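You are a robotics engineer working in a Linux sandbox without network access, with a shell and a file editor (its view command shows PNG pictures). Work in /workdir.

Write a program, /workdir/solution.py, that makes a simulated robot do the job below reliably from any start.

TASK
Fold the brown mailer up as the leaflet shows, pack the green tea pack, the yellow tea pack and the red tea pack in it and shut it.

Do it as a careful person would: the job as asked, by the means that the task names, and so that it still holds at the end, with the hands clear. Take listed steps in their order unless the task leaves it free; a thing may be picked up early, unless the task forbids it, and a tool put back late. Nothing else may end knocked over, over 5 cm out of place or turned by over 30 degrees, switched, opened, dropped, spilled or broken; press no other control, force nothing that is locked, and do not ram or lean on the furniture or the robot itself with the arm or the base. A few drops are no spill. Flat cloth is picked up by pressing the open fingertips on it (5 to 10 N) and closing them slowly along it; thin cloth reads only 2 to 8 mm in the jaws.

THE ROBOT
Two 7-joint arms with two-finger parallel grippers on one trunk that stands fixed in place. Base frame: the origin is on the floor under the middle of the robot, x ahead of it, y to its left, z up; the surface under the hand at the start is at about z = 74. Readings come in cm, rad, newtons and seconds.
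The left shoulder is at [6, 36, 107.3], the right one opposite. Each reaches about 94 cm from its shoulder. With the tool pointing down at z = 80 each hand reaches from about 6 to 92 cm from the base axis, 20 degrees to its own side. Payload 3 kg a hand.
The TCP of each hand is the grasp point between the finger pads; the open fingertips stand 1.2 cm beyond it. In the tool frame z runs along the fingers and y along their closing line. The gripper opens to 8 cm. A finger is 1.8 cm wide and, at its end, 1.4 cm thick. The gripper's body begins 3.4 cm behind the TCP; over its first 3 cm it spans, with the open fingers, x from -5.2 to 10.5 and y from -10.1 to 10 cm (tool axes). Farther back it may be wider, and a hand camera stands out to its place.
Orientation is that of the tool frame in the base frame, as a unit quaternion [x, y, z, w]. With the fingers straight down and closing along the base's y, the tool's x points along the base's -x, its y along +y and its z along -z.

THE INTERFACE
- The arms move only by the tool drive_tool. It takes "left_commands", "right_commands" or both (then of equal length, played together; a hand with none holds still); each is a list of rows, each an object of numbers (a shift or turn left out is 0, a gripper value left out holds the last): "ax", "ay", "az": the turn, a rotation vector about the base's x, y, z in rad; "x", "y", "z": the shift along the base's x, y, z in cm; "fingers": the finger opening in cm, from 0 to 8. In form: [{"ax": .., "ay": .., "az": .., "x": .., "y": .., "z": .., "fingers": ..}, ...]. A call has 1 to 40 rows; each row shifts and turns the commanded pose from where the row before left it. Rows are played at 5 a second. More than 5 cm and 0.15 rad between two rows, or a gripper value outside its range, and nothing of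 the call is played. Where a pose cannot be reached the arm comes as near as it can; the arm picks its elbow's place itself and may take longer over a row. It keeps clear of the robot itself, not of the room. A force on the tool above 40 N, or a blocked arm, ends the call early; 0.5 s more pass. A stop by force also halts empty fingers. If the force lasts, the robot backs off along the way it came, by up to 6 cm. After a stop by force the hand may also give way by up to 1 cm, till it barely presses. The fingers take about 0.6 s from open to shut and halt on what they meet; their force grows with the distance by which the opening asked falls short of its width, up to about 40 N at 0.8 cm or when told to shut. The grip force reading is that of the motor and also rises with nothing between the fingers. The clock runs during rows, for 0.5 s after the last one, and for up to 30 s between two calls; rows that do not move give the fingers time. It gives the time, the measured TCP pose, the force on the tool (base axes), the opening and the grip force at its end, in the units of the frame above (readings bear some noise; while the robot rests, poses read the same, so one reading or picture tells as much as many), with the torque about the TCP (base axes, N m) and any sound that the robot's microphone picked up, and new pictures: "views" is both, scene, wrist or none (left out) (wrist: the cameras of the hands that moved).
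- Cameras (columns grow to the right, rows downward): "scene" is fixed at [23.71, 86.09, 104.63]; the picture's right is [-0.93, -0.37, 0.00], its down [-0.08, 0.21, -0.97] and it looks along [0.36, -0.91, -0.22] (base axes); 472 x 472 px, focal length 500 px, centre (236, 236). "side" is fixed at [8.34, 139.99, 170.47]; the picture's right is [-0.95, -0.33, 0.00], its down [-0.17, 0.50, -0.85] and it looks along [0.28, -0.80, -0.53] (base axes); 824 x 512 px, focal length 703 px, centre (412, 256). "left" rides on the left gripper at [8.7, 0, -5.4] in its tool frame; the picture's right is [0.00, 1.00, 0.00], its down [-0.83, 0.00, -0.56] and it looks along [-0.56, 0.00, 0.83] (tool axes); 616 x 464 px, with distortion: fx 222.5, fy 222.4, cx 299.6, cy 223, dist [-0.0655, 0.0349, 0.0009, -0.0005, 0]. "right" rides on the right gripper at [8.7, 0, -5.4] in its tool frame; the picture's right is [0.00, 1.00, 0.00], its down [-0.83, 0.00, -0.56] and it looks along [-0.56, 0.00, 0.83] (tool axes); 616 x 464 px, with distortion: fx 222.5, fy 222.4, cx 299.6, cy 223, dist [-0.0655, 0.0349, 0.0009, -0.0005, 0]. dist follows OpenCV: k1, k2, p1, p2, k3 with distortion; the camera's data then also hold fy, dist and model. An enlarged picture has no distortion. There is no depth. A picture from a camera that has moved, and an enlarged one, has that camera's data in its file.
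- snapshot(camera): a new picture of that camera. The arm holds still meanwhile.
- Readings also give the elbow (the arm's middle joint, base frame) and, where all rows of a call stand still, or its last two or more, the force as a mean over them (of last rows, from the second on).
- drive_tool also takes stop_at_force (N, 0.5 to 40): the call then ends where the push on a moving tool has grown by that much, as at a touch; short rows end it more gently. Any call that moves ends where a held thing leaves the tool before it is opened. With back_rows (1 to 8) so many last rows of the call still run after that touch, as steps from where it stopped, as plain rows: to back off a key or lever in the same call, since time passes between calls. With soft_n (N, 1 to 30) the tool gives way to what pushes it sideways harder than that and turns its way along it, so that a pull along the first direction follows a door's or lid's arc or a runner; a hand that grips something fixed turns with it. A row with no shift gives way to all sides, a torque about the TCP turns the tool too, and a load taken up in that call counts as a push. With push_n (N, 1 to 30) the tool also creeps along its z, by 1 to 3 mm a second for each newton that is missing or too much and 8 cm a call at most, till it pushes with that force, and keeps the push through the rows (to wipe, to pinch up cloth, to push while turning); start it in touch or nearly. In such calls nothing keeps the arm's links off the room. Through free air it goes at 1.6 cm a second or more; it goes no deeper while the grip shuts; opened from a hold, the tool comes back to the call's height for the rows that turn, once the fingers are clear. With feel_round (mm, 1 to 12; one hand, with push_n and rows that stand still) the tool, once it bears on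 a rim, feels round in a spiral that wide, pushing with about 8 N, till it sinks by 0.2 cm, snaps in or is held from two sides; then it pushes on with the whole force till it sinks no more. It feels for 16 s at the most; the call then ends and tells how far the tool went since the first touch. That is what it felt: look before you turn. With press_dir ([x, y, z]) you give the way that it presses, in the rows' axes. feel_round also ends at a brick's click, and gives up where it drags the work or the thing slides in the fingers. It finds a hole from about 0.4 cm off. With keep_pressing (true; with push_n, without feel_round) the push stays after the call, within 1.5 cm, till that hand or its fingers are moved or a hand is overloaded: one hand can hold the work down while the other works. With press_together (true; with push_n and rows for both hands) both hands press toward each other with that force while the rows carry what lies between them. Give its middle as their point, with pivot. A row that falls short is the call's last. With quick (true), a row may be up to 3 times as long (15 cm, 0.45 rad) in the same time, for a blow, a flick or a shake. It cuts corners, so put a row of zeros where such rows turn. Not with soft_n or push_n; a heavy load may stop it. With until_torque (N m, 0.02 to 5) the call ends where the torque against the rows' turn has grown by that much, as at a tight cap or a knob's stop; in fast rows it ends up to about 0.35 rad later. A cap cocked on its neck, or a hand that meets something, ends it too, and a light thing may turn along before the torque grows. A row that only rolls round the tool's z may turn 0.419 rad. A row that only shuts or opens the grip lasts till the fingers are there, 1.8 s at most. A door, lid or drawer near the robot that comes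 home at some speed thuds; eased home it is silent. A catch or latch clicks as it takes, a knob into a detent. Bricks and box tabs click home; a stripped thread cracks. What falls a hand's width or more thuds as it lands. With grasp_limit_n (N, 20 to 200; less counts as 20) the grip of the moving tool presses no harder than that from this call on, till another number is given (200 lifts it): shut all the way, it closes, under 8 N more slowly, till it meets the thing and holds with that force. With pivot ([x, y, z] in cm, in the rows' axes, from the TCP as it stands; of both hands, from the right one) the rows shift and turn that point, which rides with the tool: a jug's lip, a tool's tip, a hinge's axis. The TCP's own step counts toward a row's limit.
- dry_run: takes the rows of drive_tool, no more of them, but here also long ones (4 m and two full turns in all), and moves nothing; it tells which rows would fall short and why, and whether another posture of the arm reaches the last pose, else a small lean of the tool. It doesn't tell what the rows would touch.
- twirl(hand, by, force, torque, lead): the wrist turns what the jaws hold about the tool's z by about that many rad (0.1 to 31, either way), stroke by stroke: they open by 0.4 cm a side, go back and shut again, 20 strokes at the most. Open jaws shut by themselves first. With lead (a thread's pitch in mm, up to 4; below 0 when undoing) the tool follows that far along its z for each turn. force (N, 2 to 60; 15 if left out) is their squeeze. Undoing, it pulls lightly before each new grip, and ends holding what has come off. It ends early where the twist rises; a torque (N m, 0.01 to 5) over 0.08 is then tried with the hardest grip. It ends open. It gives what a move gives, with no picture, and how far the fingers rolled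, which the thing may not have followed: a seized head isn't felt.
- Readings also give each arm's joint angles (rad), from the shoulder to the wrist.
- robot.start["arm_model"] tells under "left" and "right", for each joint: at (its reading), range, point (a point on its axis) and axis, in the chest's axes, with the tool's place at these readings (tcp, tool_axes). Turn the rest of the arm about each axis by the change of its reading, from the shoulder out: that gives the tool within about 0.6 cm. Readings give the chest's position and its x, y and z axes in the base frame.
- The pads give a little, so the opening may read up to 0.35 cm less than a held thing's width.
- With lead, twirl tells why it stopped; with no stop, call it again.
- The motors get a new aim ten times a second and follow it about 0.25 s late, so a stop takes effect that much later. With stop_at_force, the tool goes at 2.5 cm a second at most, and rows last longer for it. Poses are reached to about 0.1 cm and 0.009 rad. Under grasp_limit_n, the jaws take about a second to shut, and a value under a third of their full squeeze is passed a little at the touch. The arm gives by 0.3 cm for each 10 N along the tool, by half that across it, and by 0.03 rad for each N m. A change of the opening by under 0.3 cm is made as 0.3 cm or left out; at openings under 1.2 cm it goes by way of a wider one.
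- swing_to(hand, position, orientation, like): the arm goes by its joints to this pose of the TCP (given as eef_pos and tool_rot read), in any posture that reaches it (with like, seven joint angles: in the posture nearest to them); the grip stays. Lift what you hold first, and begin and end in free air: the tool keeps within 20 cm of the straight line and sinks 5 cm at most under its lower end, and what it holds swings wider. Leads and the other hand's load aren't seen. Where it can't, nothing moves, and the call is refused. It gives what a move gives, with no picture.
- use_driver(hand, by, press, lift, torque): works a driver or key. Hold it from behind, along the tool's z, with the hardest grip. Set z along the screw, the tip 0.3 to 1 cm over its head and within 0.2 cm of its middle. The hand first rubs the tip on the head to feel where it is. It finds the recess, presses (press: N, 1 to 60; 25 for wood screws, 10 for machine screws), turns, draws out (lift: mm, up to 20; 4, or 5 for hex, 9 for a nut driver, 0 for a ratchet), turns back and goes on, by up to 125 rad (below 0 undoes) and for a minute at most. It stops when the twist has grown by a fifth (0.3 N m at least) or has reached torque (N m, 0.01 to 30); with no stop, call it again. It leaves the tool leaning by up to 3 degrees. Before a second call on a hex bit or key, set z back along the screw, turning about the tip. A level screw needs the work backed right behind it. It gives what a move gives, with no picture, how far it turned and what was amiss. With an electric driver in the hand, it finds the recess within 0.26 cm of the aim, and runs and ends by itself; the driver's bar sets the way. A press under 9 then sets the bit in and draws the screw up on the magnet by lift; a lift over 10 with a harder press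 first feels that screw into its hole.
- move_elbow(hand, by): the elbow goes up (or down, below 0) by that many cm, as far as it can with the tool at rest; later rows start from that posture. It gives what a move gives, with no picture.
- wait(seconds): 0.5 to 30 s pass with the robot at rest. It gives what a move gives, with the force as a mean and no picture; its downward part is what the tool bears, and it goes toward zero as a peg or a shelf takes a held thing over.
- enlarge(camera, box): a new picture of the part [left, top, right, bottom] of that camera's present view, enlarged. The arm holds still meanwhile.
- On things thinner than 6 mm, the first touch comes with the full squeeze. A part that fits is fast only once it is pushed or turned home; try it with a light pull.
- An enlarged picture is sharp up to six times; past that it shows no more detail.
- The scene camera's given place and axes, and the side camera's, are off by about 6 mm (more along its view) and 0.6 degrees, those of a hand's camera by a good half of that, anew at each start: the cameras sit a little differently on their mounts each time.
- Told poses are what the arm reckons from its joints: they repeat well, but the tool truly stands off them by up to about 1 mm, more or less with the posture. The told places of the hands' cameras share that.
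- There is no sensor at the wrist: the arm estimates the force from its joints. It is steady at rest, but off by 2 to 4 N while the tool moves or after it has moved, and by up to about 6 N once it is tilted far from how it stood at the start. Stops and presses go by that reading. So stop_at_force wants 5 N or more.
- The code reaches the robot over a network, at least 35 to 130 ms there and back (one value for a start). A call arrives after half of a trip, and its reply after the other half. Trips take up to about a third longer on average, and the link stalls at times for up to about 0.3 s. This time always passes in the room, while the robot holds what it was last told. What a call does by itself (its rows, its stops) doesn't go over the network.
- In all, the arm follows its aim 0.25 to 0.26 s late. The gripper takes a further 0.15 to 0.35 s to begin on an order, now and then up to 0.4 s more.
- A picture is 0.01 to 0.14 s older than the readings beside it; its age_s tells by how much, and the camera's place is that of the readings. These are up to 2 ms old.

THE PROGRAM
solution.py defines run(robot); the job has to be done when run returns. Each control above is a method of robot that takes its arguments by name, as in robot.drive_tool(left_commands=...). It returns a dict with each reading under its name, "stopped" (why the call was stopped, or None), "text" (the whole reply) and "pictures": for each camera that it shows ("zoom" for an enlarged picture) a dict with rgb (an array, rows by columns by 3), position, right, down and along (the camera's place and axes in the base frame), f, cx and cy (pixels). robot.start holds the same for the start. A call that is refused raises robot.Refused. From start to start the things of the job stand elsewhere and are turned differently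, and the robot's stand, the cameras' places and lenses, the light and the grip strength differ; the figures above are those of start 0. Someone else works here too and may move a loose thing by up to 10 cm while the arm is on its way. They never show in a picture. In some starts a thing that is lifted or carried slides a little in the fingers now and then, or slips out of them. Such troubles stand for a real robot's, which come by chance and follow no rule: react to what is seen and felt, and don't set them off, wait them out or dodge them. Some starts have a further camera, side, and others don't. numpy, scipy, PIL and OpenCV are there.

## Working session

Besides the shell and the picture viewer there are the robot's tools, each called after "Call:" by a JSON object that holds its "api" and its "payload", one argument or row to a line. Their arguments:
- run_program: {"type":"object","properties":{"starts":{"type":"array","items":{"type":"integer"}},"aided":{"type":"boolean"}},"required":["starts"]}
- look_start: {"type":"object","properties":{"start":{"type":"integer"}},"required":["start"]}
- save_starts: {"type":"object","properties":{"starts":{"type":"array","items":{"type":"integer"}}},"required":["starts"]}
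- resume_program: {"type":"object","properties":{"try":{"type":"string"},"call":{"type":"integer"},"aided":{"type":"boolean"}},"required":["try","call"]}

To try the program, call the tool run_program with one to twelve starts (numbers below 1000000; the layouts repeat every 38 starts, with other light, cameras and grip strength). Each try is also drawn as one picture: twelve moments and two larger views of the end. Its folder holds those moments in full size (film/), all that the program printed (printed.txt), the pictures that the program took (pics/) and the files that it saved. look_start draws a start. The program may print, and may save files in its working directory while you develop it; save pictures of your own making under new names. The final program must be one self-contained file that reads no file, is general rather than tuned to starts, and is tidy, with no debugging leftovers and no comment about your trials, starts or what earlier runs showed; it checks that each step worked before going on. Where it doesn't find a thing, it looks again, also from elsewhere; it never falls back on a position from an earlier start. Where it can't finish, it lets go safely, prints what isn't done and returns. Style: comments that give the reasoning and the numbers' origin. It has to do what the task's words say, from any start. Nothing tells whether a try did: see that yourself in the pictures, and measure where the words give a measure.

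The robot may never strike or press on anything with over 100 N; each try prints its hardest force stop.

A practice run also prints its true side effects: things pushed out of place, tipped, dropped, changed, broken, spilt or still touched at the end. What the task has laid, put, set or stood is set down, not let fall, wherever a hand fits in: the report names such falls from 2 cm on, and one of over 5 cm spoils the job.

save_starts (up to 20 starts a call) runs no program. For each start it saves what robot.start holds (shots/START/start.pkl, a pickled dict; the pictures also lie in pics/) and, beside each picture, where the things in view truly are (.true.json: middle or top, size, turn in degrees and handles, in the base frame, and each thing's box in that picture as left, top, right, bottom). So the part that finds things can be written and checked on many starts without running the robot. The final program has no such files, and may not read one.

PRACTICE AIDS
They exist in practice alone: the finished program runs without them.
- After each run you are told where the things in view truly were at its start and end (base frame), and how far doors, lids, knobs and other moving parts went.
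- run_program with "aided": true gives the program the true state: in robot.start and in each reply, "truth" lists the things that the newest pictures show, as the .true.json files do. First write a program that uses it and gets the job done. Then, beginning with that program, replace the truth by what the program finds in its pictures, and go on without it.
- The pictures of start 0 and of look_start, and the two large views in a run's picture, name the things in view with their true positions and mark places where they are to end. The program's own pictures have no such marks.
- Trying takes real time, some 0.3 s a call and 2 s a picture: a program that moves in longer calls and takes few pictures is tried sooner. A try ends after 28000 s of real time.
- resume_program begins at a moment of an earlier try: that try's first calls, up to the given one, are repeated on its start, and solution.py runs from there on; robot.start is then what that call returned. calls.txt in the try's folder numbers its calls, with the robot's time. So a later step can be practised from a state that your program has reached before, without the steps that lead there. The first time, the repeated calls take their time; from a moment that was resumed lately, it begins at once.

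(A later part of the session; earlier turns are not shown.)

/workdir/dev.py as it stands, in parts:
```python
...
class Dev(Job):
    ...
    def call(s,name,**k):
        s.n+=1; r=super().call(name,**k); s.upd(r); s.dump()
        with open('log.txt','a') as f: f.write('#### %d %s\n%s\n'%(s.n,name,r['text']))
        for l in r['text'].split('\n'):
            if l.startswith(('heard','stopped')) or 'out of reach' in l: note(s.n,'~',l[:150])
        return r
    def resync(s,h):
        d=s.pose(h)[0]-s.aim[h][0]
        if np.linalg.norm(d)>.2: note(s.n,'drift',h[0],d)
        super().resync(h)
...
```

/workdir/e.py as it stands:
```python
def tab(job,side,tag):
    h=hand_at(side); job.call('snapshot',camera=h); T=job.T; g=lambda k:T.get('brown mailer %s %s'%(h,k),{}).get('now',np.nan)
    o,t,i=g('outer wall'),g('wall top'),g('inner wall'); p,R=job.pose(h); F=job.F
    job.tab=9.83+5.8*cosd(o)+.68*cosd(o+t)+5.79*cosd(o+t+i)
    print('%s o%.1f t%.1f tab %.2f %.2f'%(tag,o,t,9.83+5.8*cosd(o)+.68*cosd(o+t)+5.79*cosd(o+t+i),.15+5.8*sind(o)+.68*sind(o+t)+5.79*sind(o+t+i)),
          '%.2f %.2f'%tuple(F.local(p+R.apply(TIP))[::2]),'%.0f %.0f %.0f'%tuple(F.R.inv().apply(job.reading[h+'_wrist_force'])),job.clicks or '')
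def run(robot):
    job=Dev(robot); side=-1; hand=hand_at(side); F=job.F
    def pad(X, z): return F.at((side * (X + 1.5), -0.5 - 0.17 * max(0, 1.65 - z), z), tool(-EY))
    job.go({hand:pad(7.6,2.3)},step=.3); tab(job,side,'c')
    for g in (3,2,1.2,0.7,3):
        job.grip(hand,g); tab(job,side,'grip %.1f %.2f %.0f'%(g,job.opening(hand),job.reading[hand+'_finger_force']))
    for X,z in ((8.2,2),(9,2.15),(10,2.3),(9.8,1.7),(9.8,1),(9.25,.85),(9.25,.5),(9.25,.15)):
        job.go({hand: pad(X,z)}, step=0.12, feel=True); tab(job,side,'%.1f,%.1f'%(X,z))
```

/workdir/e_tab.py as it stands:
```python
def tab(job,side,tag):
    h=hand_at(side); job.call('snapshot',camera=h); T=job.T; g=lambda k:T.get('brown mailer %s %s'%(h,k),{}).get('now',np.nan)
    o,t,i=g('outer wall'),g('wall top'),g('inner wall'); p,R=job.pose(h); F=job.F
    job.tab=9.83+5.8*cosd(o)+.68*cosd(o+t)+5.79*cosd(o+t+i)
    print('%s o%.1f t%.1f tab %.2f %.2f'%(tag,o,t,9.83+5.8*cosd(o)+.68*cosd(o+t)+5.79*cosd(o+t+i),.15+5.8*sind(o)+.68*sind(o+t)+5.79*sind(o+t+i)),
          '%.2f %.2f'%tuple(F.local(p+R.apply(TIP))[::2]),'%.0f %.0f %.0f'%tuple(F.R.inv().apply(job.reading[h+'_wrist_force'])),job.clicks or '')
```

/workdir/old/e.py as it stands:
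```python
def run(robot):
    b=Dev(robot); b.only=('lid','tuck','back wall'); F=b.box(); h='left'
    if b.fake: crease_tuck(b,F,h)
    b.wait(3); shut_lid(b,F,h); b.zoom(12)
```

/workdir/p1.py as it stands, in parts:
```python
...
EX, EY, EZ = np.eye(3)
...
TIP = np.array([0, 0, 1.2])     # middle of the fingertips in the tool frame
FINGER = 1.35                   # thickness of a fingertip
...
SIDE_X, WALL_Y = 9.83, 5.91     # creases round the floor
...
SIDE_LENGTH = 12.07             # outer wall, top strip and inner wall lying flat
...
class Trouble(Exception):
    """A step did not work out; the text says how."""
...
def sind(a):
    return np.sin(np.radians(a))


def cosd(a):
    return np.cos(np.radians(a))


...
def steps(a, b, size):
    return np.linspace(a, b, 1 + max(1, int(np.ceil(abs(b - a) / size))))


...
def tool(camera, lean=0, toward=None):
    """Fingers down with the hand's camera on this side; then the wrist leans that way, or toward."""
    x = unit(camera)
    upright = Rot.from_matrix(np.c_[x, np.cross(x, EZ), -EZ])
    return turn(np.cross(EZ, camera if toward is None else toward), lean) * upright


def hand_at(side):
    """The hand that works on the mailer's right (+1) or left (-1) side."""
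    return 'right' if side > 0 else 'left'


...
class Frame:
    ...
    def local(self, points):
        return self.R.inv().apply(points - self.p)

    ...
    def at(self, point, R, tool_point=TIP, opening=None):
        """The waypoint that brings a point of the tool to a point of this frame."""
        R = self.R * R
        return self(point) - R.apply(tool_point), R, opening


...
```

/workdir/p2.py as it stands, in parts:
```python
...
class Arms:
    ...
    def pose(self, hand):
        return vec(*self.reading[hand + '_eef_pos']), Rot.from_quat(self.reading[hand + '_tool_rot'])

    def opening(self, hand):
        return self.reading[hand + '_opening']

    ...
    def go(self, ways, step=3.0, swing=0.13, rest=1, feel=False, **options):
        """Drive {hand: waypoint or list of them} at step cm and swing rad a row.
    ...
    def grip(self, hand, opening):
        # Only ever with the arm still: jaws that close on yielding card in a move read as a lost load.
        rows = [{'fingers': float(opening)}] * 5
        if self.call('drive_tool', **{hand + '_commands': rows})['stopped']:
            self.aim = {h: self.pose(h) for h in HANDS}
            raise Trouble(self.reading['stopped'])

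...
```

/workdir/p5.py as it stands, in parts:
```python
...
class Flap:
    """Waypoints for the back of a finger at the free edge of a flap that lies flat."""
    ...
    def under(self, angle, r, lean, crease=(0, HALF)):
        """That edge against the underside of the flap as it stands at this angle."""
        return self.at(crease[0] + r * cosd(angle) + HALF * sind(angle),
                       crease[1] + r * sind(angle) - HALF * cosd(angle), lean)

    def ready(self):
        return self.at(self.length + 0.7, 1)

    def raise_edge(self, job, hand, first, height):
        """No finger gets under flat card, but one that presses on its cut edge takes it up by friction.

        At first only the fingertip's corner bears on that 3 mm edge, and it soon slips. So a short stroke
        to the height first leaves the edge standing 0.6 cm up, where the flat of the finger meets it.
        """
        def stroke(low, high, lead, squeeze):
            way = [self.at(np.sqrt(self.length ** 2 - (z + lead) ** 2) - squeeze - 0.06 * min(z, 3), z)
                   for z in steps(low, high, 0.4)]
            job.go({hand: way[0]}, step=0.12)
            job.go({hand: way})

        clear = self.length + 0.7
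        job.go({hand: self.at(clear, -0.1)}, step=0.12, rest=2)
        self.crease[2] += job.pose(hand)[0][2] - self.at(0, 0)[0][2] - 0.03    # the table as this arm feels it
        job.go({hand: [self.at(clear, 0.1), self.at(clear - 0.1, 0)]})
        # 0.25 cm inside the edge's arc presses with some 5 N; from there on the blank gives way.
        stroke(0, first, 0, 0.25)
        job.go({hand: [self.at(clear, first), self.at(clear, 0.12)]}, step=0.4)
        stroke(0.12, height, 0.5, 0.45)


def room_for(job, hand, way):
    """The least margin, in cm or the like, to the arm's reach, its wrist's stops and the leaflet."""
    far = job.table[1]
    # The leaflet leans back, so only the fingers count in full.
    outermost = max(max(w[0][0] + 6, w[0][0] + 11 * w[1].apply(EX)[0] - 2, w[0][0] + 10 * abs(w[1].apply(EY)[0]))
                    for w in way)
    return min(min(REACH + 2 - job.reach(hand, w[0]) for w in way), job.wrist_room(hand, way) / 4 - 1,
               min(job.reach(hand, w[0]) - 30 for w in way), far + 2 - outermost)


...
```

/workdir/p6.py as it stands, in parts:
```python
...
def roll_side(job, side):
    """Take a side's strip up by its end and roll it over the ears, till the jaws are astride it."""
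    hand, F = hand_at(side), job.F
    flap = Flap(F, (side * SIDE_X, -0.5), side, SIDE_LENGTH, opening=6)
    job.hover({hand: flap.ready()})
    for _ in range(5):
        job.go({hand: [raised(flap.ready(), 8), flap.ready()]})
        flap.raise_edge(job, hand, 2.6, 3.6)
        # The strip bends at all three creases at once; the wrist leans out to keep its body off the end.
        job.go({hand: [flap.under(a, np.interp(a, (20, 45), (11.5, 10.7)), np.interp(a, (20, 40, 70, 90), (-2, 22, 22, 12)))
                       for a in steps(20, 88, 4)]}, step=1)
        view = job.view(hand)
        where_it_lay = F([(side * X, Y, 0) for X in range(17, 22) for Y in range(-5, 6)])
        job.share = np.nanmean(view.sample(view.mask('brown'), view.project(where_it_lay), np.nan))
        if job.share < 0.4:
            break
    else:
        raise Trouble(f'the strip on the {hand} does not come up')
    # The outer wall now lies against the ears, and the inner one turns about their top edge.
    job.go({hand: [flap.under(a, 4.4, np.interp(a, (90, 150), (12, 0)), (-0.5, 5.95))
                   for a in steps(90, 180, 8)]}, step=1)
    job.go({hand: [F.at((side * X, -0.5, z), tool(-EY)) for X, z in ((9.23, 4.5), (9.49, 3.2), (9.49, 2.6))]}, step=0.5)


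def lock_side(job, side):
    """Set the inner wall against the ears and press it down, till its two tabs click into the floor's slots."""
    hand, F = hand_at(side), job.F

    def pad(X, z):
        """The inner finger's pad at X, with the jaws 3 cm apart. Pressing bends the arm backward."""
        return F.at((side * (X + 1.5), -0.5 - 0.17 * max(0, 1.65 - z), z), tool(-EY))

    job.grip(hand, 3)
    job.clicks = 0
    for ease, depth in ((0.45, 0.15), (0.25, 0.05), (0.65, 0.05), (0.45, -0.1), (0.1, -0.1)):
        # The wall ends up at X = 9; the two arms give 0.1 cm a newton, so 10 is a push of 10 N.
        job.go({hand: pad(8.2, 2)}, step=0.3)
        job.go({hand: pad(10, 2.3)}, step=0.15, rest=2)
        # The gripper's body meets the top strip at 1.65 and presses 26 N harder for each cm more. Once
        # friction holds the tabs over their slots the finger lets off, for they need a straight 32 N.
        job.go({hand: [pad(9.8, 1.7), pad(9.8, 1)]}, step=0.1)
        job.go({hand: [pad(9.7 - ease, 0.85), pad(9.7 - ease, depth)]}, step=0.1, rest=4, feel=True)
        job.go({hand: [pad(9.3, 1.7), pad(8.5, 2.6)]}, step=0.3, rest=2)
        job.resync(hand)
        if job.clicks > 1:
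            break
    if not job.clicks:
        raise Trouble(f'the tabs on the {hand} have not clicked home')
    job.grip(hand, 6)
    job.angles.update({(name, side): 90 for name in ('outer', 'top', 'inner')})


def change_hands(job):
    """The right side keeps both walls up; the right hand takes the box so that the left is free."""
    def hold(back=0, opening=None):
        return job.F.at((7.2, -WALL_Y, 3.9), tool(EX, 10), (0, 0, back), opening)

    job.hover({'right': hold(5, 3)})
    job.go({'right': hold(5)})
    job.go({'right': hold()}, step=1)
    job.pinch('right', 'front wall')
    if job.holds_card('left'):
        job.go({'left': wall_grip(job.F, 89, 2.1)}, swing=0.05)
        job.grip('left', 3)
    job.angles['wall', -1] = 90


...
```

```bash
cd /workdir && cat e_tab.py > e.py; cat >> e.py <<'E'
def run(robot):
    job=Dev(robot); side=SIDE; hand=hand_at(side); F=job.F
    def pad(X, z): return F.at((side * (X + 1.5), -0.5 - 0.17 * max(0, 1.65 - z), z), tool(-EY))
    job.go({hand:pad(7.8,2.3)},step=.3); tab(job,side,'c')
    for g in (0.7,3):
        job.grip(hand,g); tab(job,side,'grip %.1f %.2f %.0f'%(g,job.opening(hand),job.reading[hand+'_finger_force']))
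    for X,z in ((8.6,2.1),(8.8,2.1),(9,2.1),(9.2,2.1),(9.4,2.1),(9.2,2.1),(9.1,1.6),(9.1,1.3),(9.1,1),(9.1,.7)):
        job.go({hand: pad(X,z)}, step=0.12, feel=True); tab(job,side,'%.1f,%.1f'%(X,z))
E
cp e.py e_sq.py; echo "SIDE=-1" >> e.py; ./mk res 084_start40 207 e.py
```

```text
(no output)
```

Call:
{"api": "resume_program", "payload": {
  "try": "084_start40",
  "call": 207,
  "aided": true
}}

```text
start 40: the program ran to its end; ended at 455 s after 26 calls; force stops 0; side effects: parcel front is still touched; parcel left inner is still touched; parcel left roll is still touched; picture: runs/091_start40/film.png
truly, at the start (base frame, cm): brown mailer middle [57.8, -6.9, 74.1], turned -73.0 degrees; green tea pack middle [75.3, 31.0, 75.5], turned -166.0 degrees; brown mailer inside top [58.2, -6.7, 74.3], turned -73.0 degrees; yellow tea pack middle [55.8, -36.3, 75.5], turned -166.0 degrees; red tea pack middle [66.4, -42.2, 75.5], turned -144.0 degrees; brown mailer left inner wall middle [52.3, 11.5, 74.1], turned to 0.0 degrees (shut 90.0, open 0.0); brown mailer left wall top middle [53.2, 8.5, 74.1], turned to 0.0 degrees (shut 90.0, open 0.0); brown mailer left outer wall middle [54.1, 5.4, 74.1], turned to -0.0 degrees (shut 90.0, open 0.0); brown mailer left back ear middle [62.6, 7.2, 74.1], turned to 0.0 degrees (shut 90.0, open 0.0); brown mailer right inner wall middle [63.3, -25.2, 74.1], turned to 0.0 degrees (shut 90.0, open 0.0); brown mailer right wall top middle [62.4, -22.2, 74.1], turned to 0.0 degrees (shut 90.0, open 0.0); brown mailer right front ear middle [52.9, -20.9, 74.1], turned to -0.0 degrees (shut 90.0, open 0.0); brown mailer left front ear middle [46.0, 2.3, 74.1], turned to -0.0 degrees (shut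 90.0, open 0.0); brown mailer right outer wall middle [61.4, -19.1, 74.1], turned to -0.0 degrees (shut 90.0, open 0.0); brown mailer left lid wing middle [71.5, 8.6, 74.1], turned to 0.0 degrees (shut 90.0, open 0.0); brown mailer back wall middle [66.2, -4.3, 74.1], turned to -0.0 degrees (shut 90.0, open 0.0)
truly, at the end (base frame, cm): brown mailer middle [51.5, 0.3, 74.2], turned -104.0 degrees; green tea pack middle [75.3, 31.0, 75.5], turned -166.0 degrees; brown mailer inside top [51.9, 0.2, 74.3], turned -104.0 degrees; brown mailer left outer wall middle [53.9, 9.9, 77.1], turned to 89.6 degrees (shut 90.0, open 0.0); brown mailer left inner wall middle [53.8, 9.2, 77.2], turned to 95.3 degrees (shut 90.0, open 0.0); brown mailer left front ear middle [50.7, 10.4, 76.9], turned to 89.5 degrees (shut 90.0, open 0.0); brown mailer left wall top middle [53.9, 9.5, 80.0], turned to 85.1 degrees (shut 90.0, open 0.0); brown mailer left back ear middle [57.1, 8.7, 77.0], turned to 89.5 degrees (shut 90.0, open 0.0); brown mailer right inner wall middle [49.2, -8.5, 77.1], turned to 90.1 degrees (shut 90.0, open 0.0); brown mailer right outer wall middle [49.0, -9.2, 77.1], turned to 89.5 degrees (shut 90.0, open 0.0); brown mailer right wall top middle [49.1, -8.9, 80.0], turned to 89.2 degrees (shut 90.0, open 0.0); brown mailer front wall middle [45.8, 1.8, 77.0], turned to 89.6 degrees (shut 90.0, open 0.0); brown mailer right back ear middle [52.3, -9.7, 77.0], turned to 89.5 degrees (shut 90.0, open 0.0); brown mailer left lid wing middle [60.1, 9.3, 85.8], turned to 0.0 degrees (shut 90.0, open 0.0); brown mailer back wall middle [57.2, -1.2, 77.1], turned to 89.2 degrees (shut 90.0, open 0.0); brown mailer right lid wing middle [54.6, -11.7, 85.8], turned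 to 0.2 degrees (shut 90.0, open 0.0)
truly, parts that move: brown mailer left inner wall turns from 90 (shut) to 0 (open) degrees: 0 at the start, 0 to 110.3 on the way, 95.3 at the end; brown mailer left wall top turns from 90 (shut) to 0 (open) degrees: 0 at the start, 0 to 91.5 on the way, 85.1 at the end; brown mailer left outer wall turns from 90 (shut) to 0 (open) degrees: -0 at the start, -0 to 90 on the way, 89.6 at the end; brown mailer left back ear turns from 90 (shut) to 0 (open) degrees: 0 at the start, 0 to 89.6 on the way, 89.5 at the end; brown mailer right inner wall turns from 90 (shut) to 0 (open) degrees: 0 at the start, 0 to 90.1 on the way, 90.1 at the end; brown mailer right wall top turns from 90 (shut) to 0 (open) degrees: 0 at the start, 0 to 89.2 on the way, 89.2 at the end; brown mailer right front ear turns from 90 (shut) to 0 (open) degrees: -0 at the start, -0 to -0 on the way, -0 at the end; brown mailer left front ear turns from 90 (shut) to 0 (open) degrees: -0 at the start, -0 to 90.8 on the way, 89.5 at the end
c o87.0 t71.7 tab 6.11 1.49 -9.32 2.29 2 -0 2 
grip 0.7 0.94 9 o89.9 t71.3 tab 9.20 0.38 -9.36 2.28 2 -1 0 
grip 3.0 3.02 0 o89.8 t69.5 tab 9.05 0.40 -9.36 2.28 1 -1 0 
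8.6,2.1 o89.8 t69.5 tab 9.04 0.40 -10.16 2.08 1 -1 0 
8.8,2.1 o89.9 t69.4 tab 9.04 0.40 -10.33 2.08 2 -1 -1 
9.0,2.1 o89.9 t69.4 tab 9.04 0.40 -10.43 2.10 5 -1 2 
9.2,2.1 o89.9 t69.4 tab 9.04 0.40 -10.55 2.11 7 -1 2 
9.4,2.1 o89.9 t69.3 tab 9.07 0.40 -10.67 2.11 9 -2 1 
9.2,2.1 o90.0 t69.7 tab 9.19 0.40 -10.61 2.09 6 -2 0 
9.1,1.6 o89.9 t71.8 tab 9.19 0.37 -10.56 1.71 4 -1 4 
9.1,1.3 o89.7 t78.2 tab 9.20 0.30 -10.53 1.55 5 -1 4 
9.1,1.0 o89.7 t80.4 tab 9.20 0.28 -10.52 1.51 4 -2 10 2
9.1,0.7 o89.6 t85.1 tab 9.20 0.22 -10.49 1.46 2 -3 17 2
```

```bash
cd /workdir && cat e_tab.py > e.py; cat >> e.py <<'E'
def run(robot):
    job=Dev(robot); side=SIDE; hand=hand_at(side); F=job.F
    def mid(z,X=9.45): return F.at((side * X, -0.5 - 0.17 * max(0, 1.65 - z), z), tool(-EY))
    job.go({hand:mid(2.1)},step=.3); tab(job,side,'c')
    for g in (0.7,):
        job.grip(hand,g); tab(job,side,'grip %.1f %.2f %.0f'%(g,job.opening(hand),job.reading[hand+'_finger_force']))
    for z in (1.8,1.5,1.2,.9,.6):
        job.go({hand: mid(z)}, step=0.1, feel=True); tab(job,side,'%.1f'%z)
    job.grip(hand,3); tab(job,side,'open')
E
cp e.py e_sq2.py; echo "SIDE=-1" >> e.py; ./mk res 084_start40 207 e.py
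```

```text
(no output)
```

Call:
{"api": "resume_program", "payload": {
  "try": "084_start40",
  "call": 207,
  "aided": true
}}

```text
start 40: the program ran to its end; ended at 449 s after 16 calls; force stops 0; side effects: parcel front is still touched; parcel left roll is still touched; picture: runs/092_start40/film.png
truly, at the start (base frame, cm): brown mailer middle [57.8, -6.9, 74.1], turned -73.0 degrees; green tea pack middle [75.3, 31.0, 75.5], turned -166.0 degrees; brown mailer inside top [58.2, -6.7, 74.3], turned -73.0 degrees; yellow tea pack middle [55.8, -36.3, 75.5], turned -166.0 degrees; red tea pack middle [66.4, -42.2, 75.5], turned -144.0 degrees; brown mailer left inner wall middle [52.3, 11.5, 74.1], turned to 0.0 degrees (shut 90.0, open 0.0); brown mailer left wall top middle [53.2, 8.5, 74.1], turned to 0.0 degrees (shut 90.0, open 0.0); brown mailer left outer wall middle [54.1, 5.4, 74.1], turned to -0.0 degrees (shut 90.0, open 0.0); brown mailer left back ear middle [62.6, 7.2, 74.1], turned to 0.0 degrees (shut 90.0, open 0.0); brown mailer right inner wall middle [63.3, -25.2, 74.1], turned to 0.0 degrees (shut 90.0, open 0.0); brown mailer right wall top middle [62.4, -22.2, 74.1], turned to 0.0 degrees (shut 90.0, open 0.0); brown mailer right front ear middle [52.9, -20.9, 74.1], turned to -0.0 degrees (shut 90.0, open 0.0); brown mailer left front ear middle [46.0, 2.3, 74.1], turned to -0.0 degrees (shut 90.0, open 0.0); brown mailer right outer wall middle [61.4, -19.1, 74.1], turned to -0.0 degrees (shut 90.0, open 0.0); brown mailer left lid wing middle [71.5, 8.6, 74.1], turned to 0.0 degrees (shut 90.0, open 0.0); brown mailer back wall middle [66.2, -4.3, 74.1], turned to -0.0 degrees (shut 90.0, open 0.0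)
truly, at the end (base frame, cm): brown mailer middle [51.5, 0.2, 74.2], turned -105.0 degrees; green tea pack middle [75.3, 31.0, 75.5], turned -166.0 degrees; brown mailer inside top [51.9, 0.1, 74.3], turned -105.0 degrees; brown mailer left outer wall middle [54.0, 9.8, 77.1], turned to 89.6 degrees (shut 90.0, open 0.0); brown mailer left inner wall middle [53.8, 9.1, 77.2], turned to 98.0 degrees (shut 90.0, open 0.0); brown mailer left front ear middle [50.7, 10.3, 77.0], turned to 89.5 degrees (shut 90.0, open 0.0); brown mailer left wall top middle [53.9, 9.4, 80.0], turned to 81.2 degrees (shut 90.0, open 0.0); brown mailer left back ear middle [57.1, 8.6, 77.0], turned to 89.5 degrees (shut 90.0, open 0.0); brown mailer right inner wall middle [49.2, -8.6, 77.1], turned to 90.1 degrees (shut 90.0, open 0.0); brown mailer right outer wall middle [49.0, -9.3, 77.1], turned to 89.5 degrees (shut 90.0, open 0.0); brown mailer right wall top middle [49.1, -9.0, 80.0], turned to 89.2 degrees (shut 90.0, open 0.0); brown mailer front wall middle [45.8, 1.7, 77.1], turned to 89.7 degrees (shut 90.0, open 0.0); brown mailer right back ear middle [52.3, -9.8, 77.0], turned to 89.5 degrees (shut 90.0, open 0.0); brown mailer left lid wing middle [60.1, 9.2, 85.8], turned to 0.0 degrees (shut 90.0, open 0.0); brown mailer back wall middle [57.2, -1.3, 77.1], turned to 89.2 degrees (shut 90.0, open 0.0); brown mailer lid middle [57.4, -1.3, 85.7], turned to 0.0 degrees (shut 90.0, open 0.0)
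truly, parts that move: brown mailer left inner wall turns from 90 (shut) to 0 (open) degrees: 0 at the start, 0 to 109.5 on the way, 98 at the end; brown mailer left wall top turns from 90 (shut) to 0 (open) degrees: 0 at the start, 0 to 91.5 on the way, 81.2 at the end; brown mailer left outer wall turns from 90 (shut) to 0 (open) degrees: -0 at the start, -0 to 89.9 on the way, 89.6 at the end; brown mailer left back ear turns from 90 (shut) to 0 (open) degrees: 0 at the start, 0 to 89.6 on the way, 89.5 at the end; brown mailer right inner wall turns from 90 (shut) to 0 (open) degrees: 0 at the start, 0 to 90.1 on the way, 90.1 at the end; brown mailer right wall top turns from 90 (shut) to 0 (open) degrees: 0 at the start, 0 to 89.2 on the way, 89.2 at the end; brown mailer right front ear turns from 90 (shut) to 0 (open) degrees: -0 at the start, -0 to -0 on the way, -0 at the end; brown mailer left front ear turns from 90 (shut) to 0 (open) degrees: -0 at the start, -0 to 90.8 on the way, 89.5 at the end
c o87.3 t73.0 tab 6.27 1.34 -9.45 2.15 2 -1 1 
grip 0.7 0.94 9 o89.9 t70.6 tab 9.20 0.39 -9.46 2.11 5 -1 0 
1.8 o89.9 t71.0 tab 9.19 0.38 -9.40 1.97 3 -2 4 
1.5 o89.9 t72.3 tab 9.19 0.37 -9.39 1.94 3 -3 8 
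1.2 o89.7 t78.6 tab 9.19 0.30 -9.42 1.75 4 -3 11 
0.9 o89.7 t81.2 tab 9.20 0.27 -9.40 1.52 4 -1 13 2
0.6 o89.8 t81.2 tab 9.19 0.27 -9.39 1.51 3 -4 21 2
open o89.6 t81.2 tab 9.08 0.27 -9.36 1.55 1 -1 1 2
```

```bash
cd /workdir && python - <<'E'
s=open('p6.py').read()
a=s.index('def lock_side'); b=s.index('def change_hands')
s=s[:a]+'''def lock_side(job, side):
    """Squeeze the rolled side together and press it down, till its two tabs click into the floor's slots."""
    hand = hand_at(side)

    def down_to(z):
        """The gripper's body meets the top strip at 1.65 and presses 26 N harder for each cm more,
        which bends the arm backward."""
        job.go({hand: job.F.at((side * 9.45, -0.5 - 0.17 * max(0, 1.65 - z), z), tool(-EY))},
               step=0.12, rest=2, feel=True)

    job.clicks = 0
    for opening, depth in ((0.7, 0.8), (0.7, 0.5), (0.5, 0.4), (0.85, 0.3)):
        down_to(2.1)
        job.resync(hand)
        # The three plies are 1 cm thick, so this is about 10 N: enough to drag the tabs over the
        # floor to their slots, and little enough to let the inner wall slide down.
        job.grip(hand, opening)
        down_to(depth)
        job.grip(hand, 3)
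        if job.clicks > 1:
            break
    if not job.clicks:
        raise Trouble(f'the tabs on the {hand} have not clicked home')
    down_to(0.6)
    down_to(2.1)
    job.grip(hand, 6)
    job.angles.update({(name, side): 90 for name in ('outer', 'top', 'inner')})


'''+s[b:]
open('p6.py','w').write(s)
E
cat e_tab.py > e.py; cat >> e.py <<'E'
def run(robot):
    job=Dev(robot); side=SIDE
    go,grip=job.go,job.grip
    def g1(*a,**k): r=go(*a,**k); tab(job,side,'go'); return r
    def g2(h,o): grip(h,o); tab(job,side,'grip%.1f %.2f'%(o,job.opening(h)))
    job.go,job.grip=g1,g2
    lock_side(job,side)
E
cp e.py e_lock.py; echo "SIDE=-1" >> e.py; ./mk res 084_start38 273 e.py
```

```text
(no output)
```

Call:
{"api": "resume_program", "payload": {
  "try": "084_start38",
  "call": 273,
  "aided": true
}}

```text
start 38: the program ran to its end; ended at 579 s after 14 calls; force stops 0; side effects: parcel front is still touched; picture: runs/093_start38/film.png
truly, at the start (base frame, cm): brown mailer middle [56.0, -0.2, 74.1], turned -36.0 degrees; green tea pack middle [53.7, 36.0, 75.5], turned 163.0 degrees; brown mailer inside top [56.2, 0.1, 74.3], turned -36.0 degrees; yellow tea pack middle [65.0, -27.3, 75.5], turned -21.0 degrees; red tea pack middle [50.8, -28.4, 75.5], turned 60.0 degrees; brown mailer left back ear middle [51.3, 13.9, 74.1], turned to 0.0 degrees (shut 90.0, open 0.0); brown mailer left lid wing middle [57.6, 20.4, 74.1], turned to 0.0 degrees (shut 90.0, open 0.0); brown mailer back wall middle [61.2, 6.9, 74.1], turned to -0.0 degrees (shut 90.0, open 0.0); brown mailer lid middle [66.3, 13.9, 74.1], turned to -0.0 degrees (shut 90.0, open 0.0); brown mailer left outer wall middle [45.7, 7.3, 74.1], turned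 to -0.0 degrees (shut 90.0, open 0.0); brown mailer left wall top middle [43.1, 9.3, 74.1], turned to 0.0 degrees (shut 90.0, open 0.0); brown mailer right front ear middle [60.6, -14.4, 74.1], turned to -0.0 degrees (shut 90.0, open 0.0); brown mailer left inner wall middle [40.5, 11.1, 74.1], turned to 0.0 degrees (shut 90.0, open 0.0); brown mailer tuck flap middle [71.2, 20.5, 74.1], turned to -0.0 degrees (shut 90.0, open 0.0); brown mailer left front ear middle [41.1, 0.0, 74.1], turned to -0.0 degrees (shut 90.0, open 0.0); brown mailer right inner wall middle [71.4, -11.5, 74.1], turned to 0.0 degrees (shut 90.0, open 0.0)
truly, at the end (base frame, cm): brown mailer middle [50.8, 0.4, 74.2], turned -104.0 degrees; green tea pack middle [52.0, 37.8, 75.5], turned 163.0 degrees; yellow tea pack middle [67.8, -31.0, 75.5], turned -20.0 degrees; red tea pack middle [47.8, -41.1, 75.5], turned 69.0 degrees; brown mailer left outer wall middle [53.3, 10.0, 77.1], turned to 89.5 degrees (shut 90.0, open 0.0); brown mailer left inner wall middle [53.1, 9.3, 77.1], turned to 88.5 degrees (shut 90.0, open 0.0); brown mailer left wall top middle [53.2, 9.6, 80.0], turned to 90.7 degrees (shut 90.0, open 0.0); brown mailer left front ear middle [50.0, 10.4, 76.9], turned to 89.5 degrees (shut 90.0, open 0.0); brown mailer left back ear middle [56.4, 8.8, 77.0], turned to 89.5 degrees (shut 90.0, open 0.0); brown mailer right inner wall middle [48.6, -8.5, 77.1], turned to 88.5 degrees (shut 90.0, open 0.0); brown mailer right outer wall middle [48.4, -9.1, 77.1], turned to 89.5 degrees (shut 90.0, open 0.0); brown mailer right wall top middle [48.5, -8.8, 80.0], turned to 90.8 degrees (shut 90.0, open 0.0); brown mailer front wall middle [45.1, 1.9, 77.0], turned to 89.9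 degrees (shut 90.0, open 0.0); brown mailer right back ear middle [51.7, -9.6, 77.0], turned to 89.5 degrees (shut 90.0, open 0.0); brown mailer left lid wing middle [59.3, 9.4, 85.8], turned to 0.0 degrees (shut 90.0, open 0.0); brown mailer back wall middle [56.6, -1.0, 77.1], turned to 89.3 degrees (shut 90.0, open 0.0)
truly, parts that move: brown mailer left back ear turns from 90 (shut) to 0 (open) degrees: 0 at the start, 0 to 90.6 on the way, 89.5 at the end; brown mailer left lid wing turns from 90 (shut) to 0 (open) degrees: 0 at the start, 0 to 0 on the way, 0 at the end; brown mailer back wall turns from 90 (shut) to 0 (open) degrees: -0 at the start, -0 to 89.3 on the way, 89.3 at the end; brown mailer lid turns from 90 (shut) to 0 (open) degrees: -0 at the start, -0 to -0 on the way, -0 at the end; brown mailer left outer wall turns from 90 (shut) to 0 (open) degrees: -0 at the start, -0 to 90.4 on the way, 89.5 at the end; brown mailer left wall top turns from 90 (shut) to 0 (open) degrees: 0 at the start, 0 to 99.3 on the way, 90.7 at the end; brown mailer right front ear turns from 90 (shut) to 0 (open) degrees: -0 at the start, -0 to -0 on the way, -0 at the end; brown mailer left inner wall turns from 90 (shut) to 0 (open) degrees: 0 at the start, 0 to 107.1 on the way, 88.5 at the end
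go o90.2 t99.1 tab 6.10 0.91 -9.44 2.12 -0 -0 2 
grip0.7 0.92 o89.9 t73.1 tab 9.20 0.36 -9.36 2.27 1 -1 5 
go o89.9 t81.0 tab 9.19 0.27 -9.36 1.57 -0 -0 18 2
grip3.0 3.05 o89.6 t81.2 tab 9.08 0.27 -9.30 1.58 0 1 -1 2
go o89.5 t90.7 tab 9.08 0.16 -9.26 1.44 0 -2 19 2
go o89.5 t90.7 tab 9.07 0.16 -9.39 2.12 -2 1 0 2
grip6.0 6.05 o89.5 t90.7 tab 9.07 0.16 -9.39 2.12 -2 1 0 2
```

```bash
cd /workdir && ls runs/084_start38/pics | tail -80 | head -50 | tr '\n' ' '; grep -n "lay" runs/084_start*/notes.txt; cat mont.py; sed -n 259,263p runs/084_start38/calls.txt | cut -c1-150
```

```text
391_left.json 391_left.png 392_right.json 392_right.png 395_left.json 395_left.png 402_right.json 402_right.png 413_left.json 413_left.png 414_right.json 414_right.png 416_left.json 416_left.png 417_right.json 417_right.png 420_right.json 420_right.png 427_left.json 427_left.png 444_left.json 444_left.png 445_right.json 445_right.png 448_left.json 448_left.png 449_right.json 449_right.png 452_right.json 452_right.png 458_left.json 458_left.png 469_left.json 469_left.png 470_right.json 470_right.png 473_left.json 473_left.png 475_right.json 475_right.png 479_left.json 479_left.png 481_left.json 481_left.png 501_left.json 501_left.png 502_right.json 502_right.png 506_right.json 506_right.png runs/084_start12/notes.txt:98:249 lay0.00
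runs/084_start12/notes.txt:105:291 lay0.00
runs/084_start19/notes.txt:76:194 lay0.00
runs/084_start19/notes.txt:84:236 lay0.00
runs/084_start38/notes.txt:93:221 lay0.00
runs/084_start38/notes.txt:100:273 lay0.00
runs/084_start38/notes.txt:111:325 lay0.00
runs/084_start39/notes.txt:89:201 lay0.00
runs/084_start39/notes.txt:96:253 lay0.00
runs/084_start40/notes.txt:58:165 lay0.00
runs/084_start40/notes.txt:66:207 lay0.00
runs/084_start41/notes.txt:85:203 lay0.00
runs/084_start41/notes.txt:92:255 lay0.00
import sys
from PIL import Image, ImageDraw
def mont(paths,out,cols=3,rot=False,scale=1.0,label=True):
    ims=[Image.open(p).convert('RGB') if isinstance(p,str) else Image.fromarray(p) for p in paths]
    if rot: ims=[i.rotate(180) for i in ims]
    if scale!=1: ims=[i.resize((int(i.width*scale),int(i.height*scale)),Image.LANCZOS) for i in ims]
    w=max(i.width for i in ims);h=max(i.height for i in ims)
    W=Image.new('RGB',(w*cols,h*((len(ims)+cols-1)//cols)))
    d=ImageDraw.Draw(W)
    for k,im in enumerate(ims):
        W.paste(im,(w*(k%cols),h*(k//cols)))
        if label and isinstance(paths[k],str): d.text((w*(k%cols)+3,h*(k//cols)+3),paths[k].split('/')[-1],fill=(255,255,0))
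    W.save(out)
if __name__=='__main__':
    mont(sys.argv[4:],sys.argv[1],int(sys.argv[2]),scale=float(sys.argv[3]))
259 525.1 s drive_tool
260 529.5 s drive_tool
261 529.6 s snapshot
262 532.1 s drive_tool
263 535.1 s drive_tool
```

```bash
cd /workdir && ls runs/084_start38/pics | grep png | awk -F_ '$1>195 && $1<330' | tr '\n' ' '; ls runs/084_start41/pics | grep png | awk -F_ '$1>190 && $1<260' | tr '\n' ' '; P=runs/084_start38/pics; python mont.py m1.png 2 0.75 $P/261_left.png $P/271_left.png $P/209_right.png $P/219_right.png
```

```text
196_right.png 202_right.png 204_right.png 247_right.png 258_right.png 304_left.png 315_left.png 194_right.png 196_right.png 239_right.png Traceback (most recent call last):
  File "/workdir/mont.py", line 15, in <module>
    mont(sys.argv[4:],sys.argv[1],int(sys.argv[2]),scale=float(sys.argv[3]))
    ~~~~^^^^^^^^^^^^^^^^^^^^^^^^^^^^^^^^^^^^^^^^^^^^^^^^^^^^^^^^^^^^^^^^^^^^
  File "/workdir/mont.py", line 4, in mont
    ims=[Image.open(p).convert('RGB') if isinstance(p,str) else Image.fromarray(p) for p in paths]
         ~~~~~~~~~~^^^
    fp = builtins.open(filename, "rb")
FileNotFoundError: [Errno 2] No such file or directory: 'runs/084_start38/pics/261_left.png'
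```

```bash
cd /workdir && ls runs/084_start38/pics | grep png | sort -n | tr '\n' ' ' | sed 's/.png//g'; echo; grep snapshot runs/084_start38/calls.txt | awk '{printf "%s ",$1}'; cat rv.py
```

```text
000_left 000_right 000_scene 000_side 004_left 005_right 008_left 009_right 011_left 012_right 016_left 017_right 021_left 037_left 038_right 042_right 045_right 049_right 065_left 066_right 070_right 086_left 087_right 092_left 093_right 095_left 096_right 117_left 119_right 124_left 126_left 138_left 139_right 143_left 144_right 147_left 148_right 167_left 168_right 172_right 173_left 175_right 176_left 195_left 196_right 202_right 204_right 247_right 258_right 304_left 315_left 353_left 354_right 371_left 388_left 389_right 391_left 392_right 395_left 402_right 413_left 414_right 416_left 417_right 420_right 427_left 444_left 445_right 448_left 449_right 452_right 458_left 469_left 470_right 473_left 475_right 479_left 481_left 501_left 502_right 506_right 508_right 528_left 529_right 533_right 535_right 549_left 550_right 554_left 556_left 565_left 566_right 570_right 572_right 585_left 586_right 
4 5 7 8 10 11 14 15 18 31 32 35 38 41 54 55 58 71 72 76 77 79 80 96 97 101 103 113 114 118 119 121 122 138 139 143 144 146 147 163 164 169 171 209 219 261 271 306 307 323 339 340 342 343 346 352 363 364 366 367 370 376 393 394 396 397 400 406 417 418 421 422 426 428 447 448 452 454 473 474 478 480 493 494 498 500 509 510 514 516 528 529 """offline views of a run: from rv import *; j=job_at('069_26',n); v=view_at('069_26',n,j)"""
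import re,glob,json,pickle,sys
from PIL import Image
exec(''.join(open('/workdir/p%d.py'%i).read() for i in range(1,7)))
from mont import mont
np.set_printoptions(precision=2,suppress=True,legacy='1.25')
def rdir(run): return glob.glob('/workdir/runs/'+run.replace('_','_start'))[0]
_L={}
def calls(run):
    if run not in _L:
        out={}; last=None; pics=sorted((p for p in glob.glob(rdir(run)+'/pics/*.png') if '/000_' not in p),key=lambda p:int(p.split('/')[-1].split('_')[0])); k=0
        B=open(rdir(run)+'/log.txt').read().split('#### ')[1:]; ns=sum(b.split()[1]=='snapshot' for b in B); pics=pics[-ns:]
        for b in B:
            n=int(b.split()[0])
            if 'eef_pos' in b: last={m[1]:eval(m[2]) for m in re.finditer(r'^((?:left|right)_[\w ]+): (.*)$',b,re.M)}
            out[n]=[last,None]
            if b.split()[1]=='snapshot': out[n][1]=pics[k]; k+=1
        _L[run]=out
    return _L[run]
class R0:
    Refused=KeyError
    def __init__(s): s.start=pickle.load(open('/workdir/shots/0/start.pkl','rb'))
def job_at(run,n):
    j=Job(R0()); S=[l for l in open(rdir(run)+'/states.txt') if int(l.split()[0])<=n][-1]
    _,F,j.angles,j.table,cams,j.packed=eval(S.split(' ',1)[1])[:6]; j.F=Frame.flat(*F)
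    for c,(m,t) in zip(j.cameras.values(),cams): c.mount=vec(*m); c.table_tone=vec(*t)
    return j
def view_at(run,n,j):
    r,p=calls(run)[n]; h=p.split('_')[-1][:-4]; pic=json.load(open(p[:-3]+'json')); pic['rgb']=np.array(Image.open(p).convert('RGB'))
    v=View(pic,j.cameras[h],Frame(r[h+'_eef_pos'],Rot.from_quat(r[h+'_tool_rot'])),r[h+'_opening'])
    v.rgb=cv2.undistort(pic['rgb'],vec((v.f[0],0,v.c[0]),(0,v.f[1],v.c[1]),(0,0,1)),vec(*pic['dist'])); v.hand=h; return v
def draw(v,j,angles=None,zoom=2.5,size=(220,170),colours=('brown',),gain=1):
    c=v.project(j.F((0,3,6))); x0,y0=int(np.clip(c[0]-size[0]/2,0,616-size[0])),int(np.clip(c[1]-size[1]/2,0,464-size[1]))
    crop=lambda a:cv2.resize(a[y0:y0+size[1],x0:x0+size[0]],None,fx=zoom,fy=zoom,interpolation=cv2.INTER_LINEAR)
    im=np.clip(crop(v.rgb).astype('f4')*gain,0,255).astype('u1')
    for k in colours: cv2.drawContours(im,cv2.findContours((crop(v.mask(k))>.5).astype('u1'),cv2.RETR_LIST,1)[0],-1,(255,255,255))
    for panel in mailer(angles or j.angles):
        px=v.hull(j.F,panel)[1]
        if len(px): cv2.polylines(im,[np.rint((px-(x0,y0)+.5)*zoom).astype('i4')],True,(0,255,255))
    return im
```

```bash
cd /workdir && P=runs/084_start38/pics; python mont.py m1.png 2 0.75 $P/304_left.png $P/315_left.png $P/247_right.png $P/258_right.png
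```

```text
(no output)
```

View /workdir/m1.png

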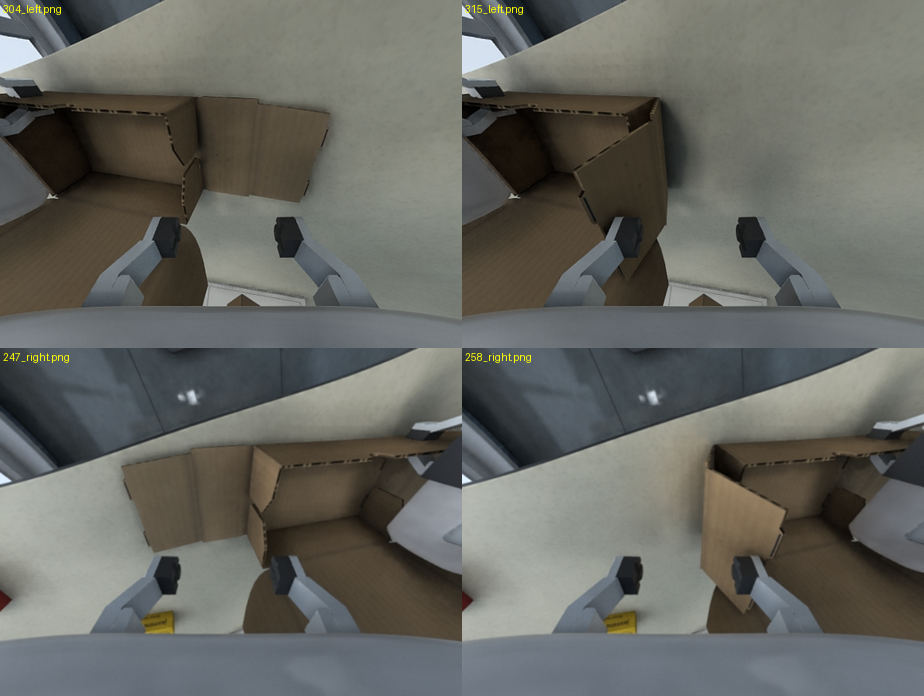

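```bash
cd /workdir && cat > e_ch.py <<'E'
def chain(job,side,tag):
    h=hand_at(side); job.call('snapshot',camera=h); T=job.T; g=lambda k:T.get('brown mailer %s %s'%(h,k),{}).get('now',np.nan)
    o,t,i=g('outer wall'),g('wall top'),g('inner wall'); p,R=job.pose(h); F=job.F
    e=F.local(p+R.apply(TIP+(3+FINGER)*np.sign(R.apply(EY)@F.R.apply(-side*EX))*EY))
    print('%s %.1f %.1f %.1f end %.2f %.2f'%(tag,o,t,i,9.83+5.8*cosd(o)+.68*cosd(o+t)+5.59*cosd(o+t+i),.15+5.8*sind(o)+.68*sind(o+t)+5.59*sind(o+t+i)),
          'edge %.2f %.2f'%(abs(e[0]),e[2]),'F %.0f %.0f %.0f'%tuple(F.R.inv().apply(job.reading[h+'_wrist_force'])))
E
cat e_ch.py > e.py; cat >> e.py <<'E'
def run(robot):
    job=Dev(robot); side=-1; hand=hand_at(side); F=job.F
    flap = Flap(F, (side * SIDE_X, -0.5), side, SIDE_LENGTH, opening=6); flap.crease[2]=0.14
    job.aim[hand]=flap.at(12.77,0.12)[:2]
    chain(job,side,'0')
    way = [flap.at(np.sqrt(flap.length ** 2 - (z + .5) ** 2) - .45 - 0.06 * min(z, 3), z) for z in steps(.12, 3.6, 0.4)]
    job.go({hand: way[0]}, step=0.12); chain(job,side,'in')
    for k in (1,4,7):
        job.go({hand:way[k:k+3]}); chain(job,side,'up')
    for a in steps(20, 88, 4)[:7]:
        job.go({hand: flap.under(a, np.interp(a, (20, 45), (11.5, 10.7)), np.interp(a, (20, 40, 70, 90), (-2, 22, 22, 12)))}, step=1); chain(job,side,'a%d'%a)
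E
./mk res 084_start38 257 e.py
```

```text
(no output)
```

Call:
{"api": "resume_program", "payload": {
  "try": "084_start38",
  "call": 257,
  "aided": true
}}

```text
start 38: the program ran to its end; ended at 535 s after 23 calls; force stops 1, the hardest at 40 N; side effects: parcel front is still touched; picture: runs/094_start38/film.png
truly, at the start (base frame, cm): brown mailer middle [56.0, -0.2, 74.1], turned -36.0 degrees; green tea pack middle [53.7, 36.0, 75.5], turned 163.0 degrees; brown mailer inside top [56.2, 0.1, 74.3], turned -36.0 degrees; yellow tea pack middle [65.0, -27.3, 75.5], turned -21.0 degrees; red tea pack middle [50.8, -28.4, 75.5], turned 60.0 degrees; brown mailer left back ear middle [51.3, 13.9, 74.1], turned to 0.0 degrees (shut 90.0, open 0.0); brown mailer left lid wing middle [57.6, 20.4, 74.1], turned to 0.0 degrees (shut 90.0, open 0.0); brown mailer back wall middle [61.2, 6.9, 74.1], turned to -0.0 degrees (shut 90.0, open 0.0); brown mailer lid middle [66.3, 13.9, 74.1], turned to -0.0 degrees (shut 90.0, open 0.0); brown mailer left outer wall middle [45.7, 7.3, 74.1], turned to -0.0 degrees (shut 90.0, open 0.0); brown mailer left wall top middle [43.1, 9.3, 74.1], turned to 0.0 degrees (shut 90.0, open 0.0); brown mailer right front ear middle [60.6, -14.4, 74.1], turned to -0.0 degrees (shut 90.0, open 0.0); brown mailer left inner wall middle [40.5, 11.1, 74.1], turned to 0.0 degrees (shut 90.0, open 0.0); brown mailer tuck flap middle [71.2, 20.5, 74.1], turned to -0.0 degrees (shut 90.0, open 0.0); brown mailer left front ear middle [41.1, 0.0, 74.1], turned to -0.0 degrees (shut 90.0, open 0.0); brown mailer right inner wall middle [71.4, -11.5, 74.1], turned to 0.0 degrees (shut 90.0, open 0.0)
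truly, at the end (base frame, cm): brown mailer middle [50.9, 0.4, 74.2], turned -104.0 degrees; green tea pack middle [52.0, 37.8, 75.5], turned 163.0 degrees; brown mailer inside top [51.3, 0.3, 74.3], turned -104.0 degrees; yellow tea pack middle [67.8, -31.0, 75.5], turned -20.0 degrees; red tea pack middle [47.8, -41.1, 75.5], turned 69.0 degrees; brown mailer right front ear middle [45.3, -8.0, 77.0], turned to 89.5 degrees (shut 90.0, open 0.0); brown mailer right inner wall middle [48.6, -8.5, 77.1], turned to 88.3 degrees (shut 90.0, open 0.0); brown mailer right outer wall middle [48.5, -9.2, 77.1], turned to 89.5 degrees (shut 90.0, open 0.0); brown mailer right wall top middle [48.5, -8.9, 80.0], turned to 91.0 degrees (shut 90.0, open 0.0); brown mailer front wall middle [45.1, 1.8, 77.1], turned to 89.7 degrees (shut 90.0, open 0.0); brown mailer left inner wall middle [55.6, 19.0, 74.5], turned to -1.6 degrees (shut 90.0, open 0.0); brown mailer left wall top middle [54.8, 15.9, 74.2], turned to 6.0 degrees (shut 90.0, open 0.0); brown mailer right back ear middle [51.8, -9.7, 77.0], turned to 89.5 degrees (shut 90.0, open 0.0); brown mailer left outer wall middle [54.0, 12.7, 74.2], turned to 0.0 degrees (shut 90.0, open 0.0); brown mailer back wall middle [56.7, -1.1, 77.1], turned to 87.8 degrees (shut 90.0, open 0.0); brown mailer left front ear middle [50.0, 10.4, 77.0], turned to 90.9 degrees (shut 90.0, open 0.0)
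truly, parts that move: brown mailer left back ear turns from 90 (shut) to 0 (open) degrees: 0 at the start, 0 to 157.7 on the way, 91.4 at the end; brown mailer left lid wing turns from 90 (shut) to 0 (open) degrees: 0 at the start, 0 to 0.1 on the way, 0 at the end; brown mailer back wall turns from 90 (shut) to 0 (open) degrees: -0 at the start, -0 to 87.9 on the way, 87.8 at the end; brown mailer lid turns from 90 (shut) to 0 (open) degrees: -0 at the start, -0 to 0.1 on the way, 0.1 at the end; brown mailer left outer wall turns from 90 (shut) to 0 (open) degrees: -0 at the start, -0 to 14.4 on the way, 0 at the end; brown mailer left wall top turns from 90 (shut) to 0 (open) degrees: 0 at the start, -0.1 to 25.7 on the way, 6 at the end; brown mailer right front ear turns from 90 (shut) to 0 (open) degrees: -0 at the start, -0 to 158.3 on the way, 89.5 at the end; brown mailer left inner wall turns from 90 (shut) to 0 (open) degrees: 0 at the start, -1.6 to 14.6 on the way, -1.6 at the end
0 0.0 0.3 0.5 end 21.90 0.23 edge 22.66 0.16 F -1 1 1
in 0.1 0.3 0.5 end 21.90 0.25 edge 21.62 0.14 F -4 1 0
up 3.8 2.6 2.2 end 21.82 1.45 edge 21.42 1.34 F -4 1 -0
up 5.7 6.5 6.0 end 21.58 2.62 edge 21.20 2.50 F -6 2 1
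up 8.7 9.7 9.0 end 21.17 3.81 edge 20.80 3.68 F -6 0 1
a20 9.7 9.8 9.1 end 21.10 4.03 edge 20.85 3.95 F -3 1 1
a24 12.2 11.8 11.0 end 20.70 4.86 edge 20.41 4.79 F -5 2 2
a28 13.4 14.5 13.6 end 20.26 5.52 edge 19.92 5.46 F -5 2 0
a32 13.6 21.2 14.6 end 19.66 6.15 edge 19.38 6.09 F -5 1 2
a36 14.3 25.7 14.6 end 19.21 6.58 edge 18.93 6.58 F -3 2 1
a40 -0.0 6.0 -1.6 end 21.88 0.65 edge 18.28 7.10 F 0 1 -0
a44 0.0 6.0 -1.6 end 21.88 0.65 edge 17.79 7.55 F -1 2 -0
```

```bash
cd /workdir && python - <<'E'
s=open('p5.py').read()
a=s.index('    def raise_edge'); b=s.index('def room_for')
s=s[:a]+'''    def raise_edge(self, job, hand, first, height):
        """No finger gets under flat card, but one that presses on its cut edge takes it up by friction.

        At first only the fingertip's corner bears on that 3 mm edge, and it soon slips. So a stroke to
        the height first and gently back leaves the edge standing up, where the flat of the finger meets it.
        """
        def stroke(heights, lead, squeeze):
            way = [self.at(np.sqrt(self.length ** 2 - (z + lead) ** 2) - squeeze - 0.06 * min(z, 3), z) for z in heights]
            job.go({hand: way[0]}, step=0.12)
            job.go({hand: way})

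        clear = self.length + 0.7
        job.go({hand: self.at(clear, -0.1)}, step=0.12, rest=2)
        self.crease[2] += job.pose(hand)[0][2] - self.at(0, 0)[0][2] - 0.03    # the table as this arm feels it
        job.go({hand: [self.at(clear, 0.1), self.at(clear - 0.1, 0)]})
        # 0.25 cm inside the edge's arc presses with some 5 N; from there on the blank gives way.
        stroke([*steps(0, first, 0.4), *steps(first, 1.4, 0.4)], 0, 0.25)
        job.go({hand: [self.at(clear, 1.4), self.at(clear, 0.12)]}, step=0.4)
        stroke(steps(0.12, height, 0.4), 0.5, 0.45)


'''+s[b:]
open('p5.py','w').write(s)
s=open('p6.py').read()
s=s.replace("flap.raise_edge(job, hand, 2.6, 3.6)","flap.raise_edge(job, hand, 4.5, 3.6)")
open('p6.py','w').write(s)
E
cat e_ch.py > e.py; cat >> e.py <<'E'
def run(robot):
    job=Dev(robot); side=-1; hand=hand_at(side); F=job.F
    flap = Flap(F, (side * SIDE_X, -0.5), side, SIDE_LENGTH, opening=6)
    job.go({hand:flap.ready()})
    go=job.go
    def g1(*a,**k): r=go(*a,**k); chain(job,side,'go'); return r
    job.go=g1
    flap.raise_edge(job,hand,4.5,3.6)
    W=[flap.under(a, np.interp(a, (20, 45), (11.5, 10.7)), np.interp(a, (20, 40, 70, 90), (-2, 22, 22, 12))) for a in steps(20, 88, 4)]
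    for k in range(0,18,3): job.go({hand:W[k:k+3]},step=1)
E
./mk res 084_start38 257 e.py
```

```text
(no output)
```

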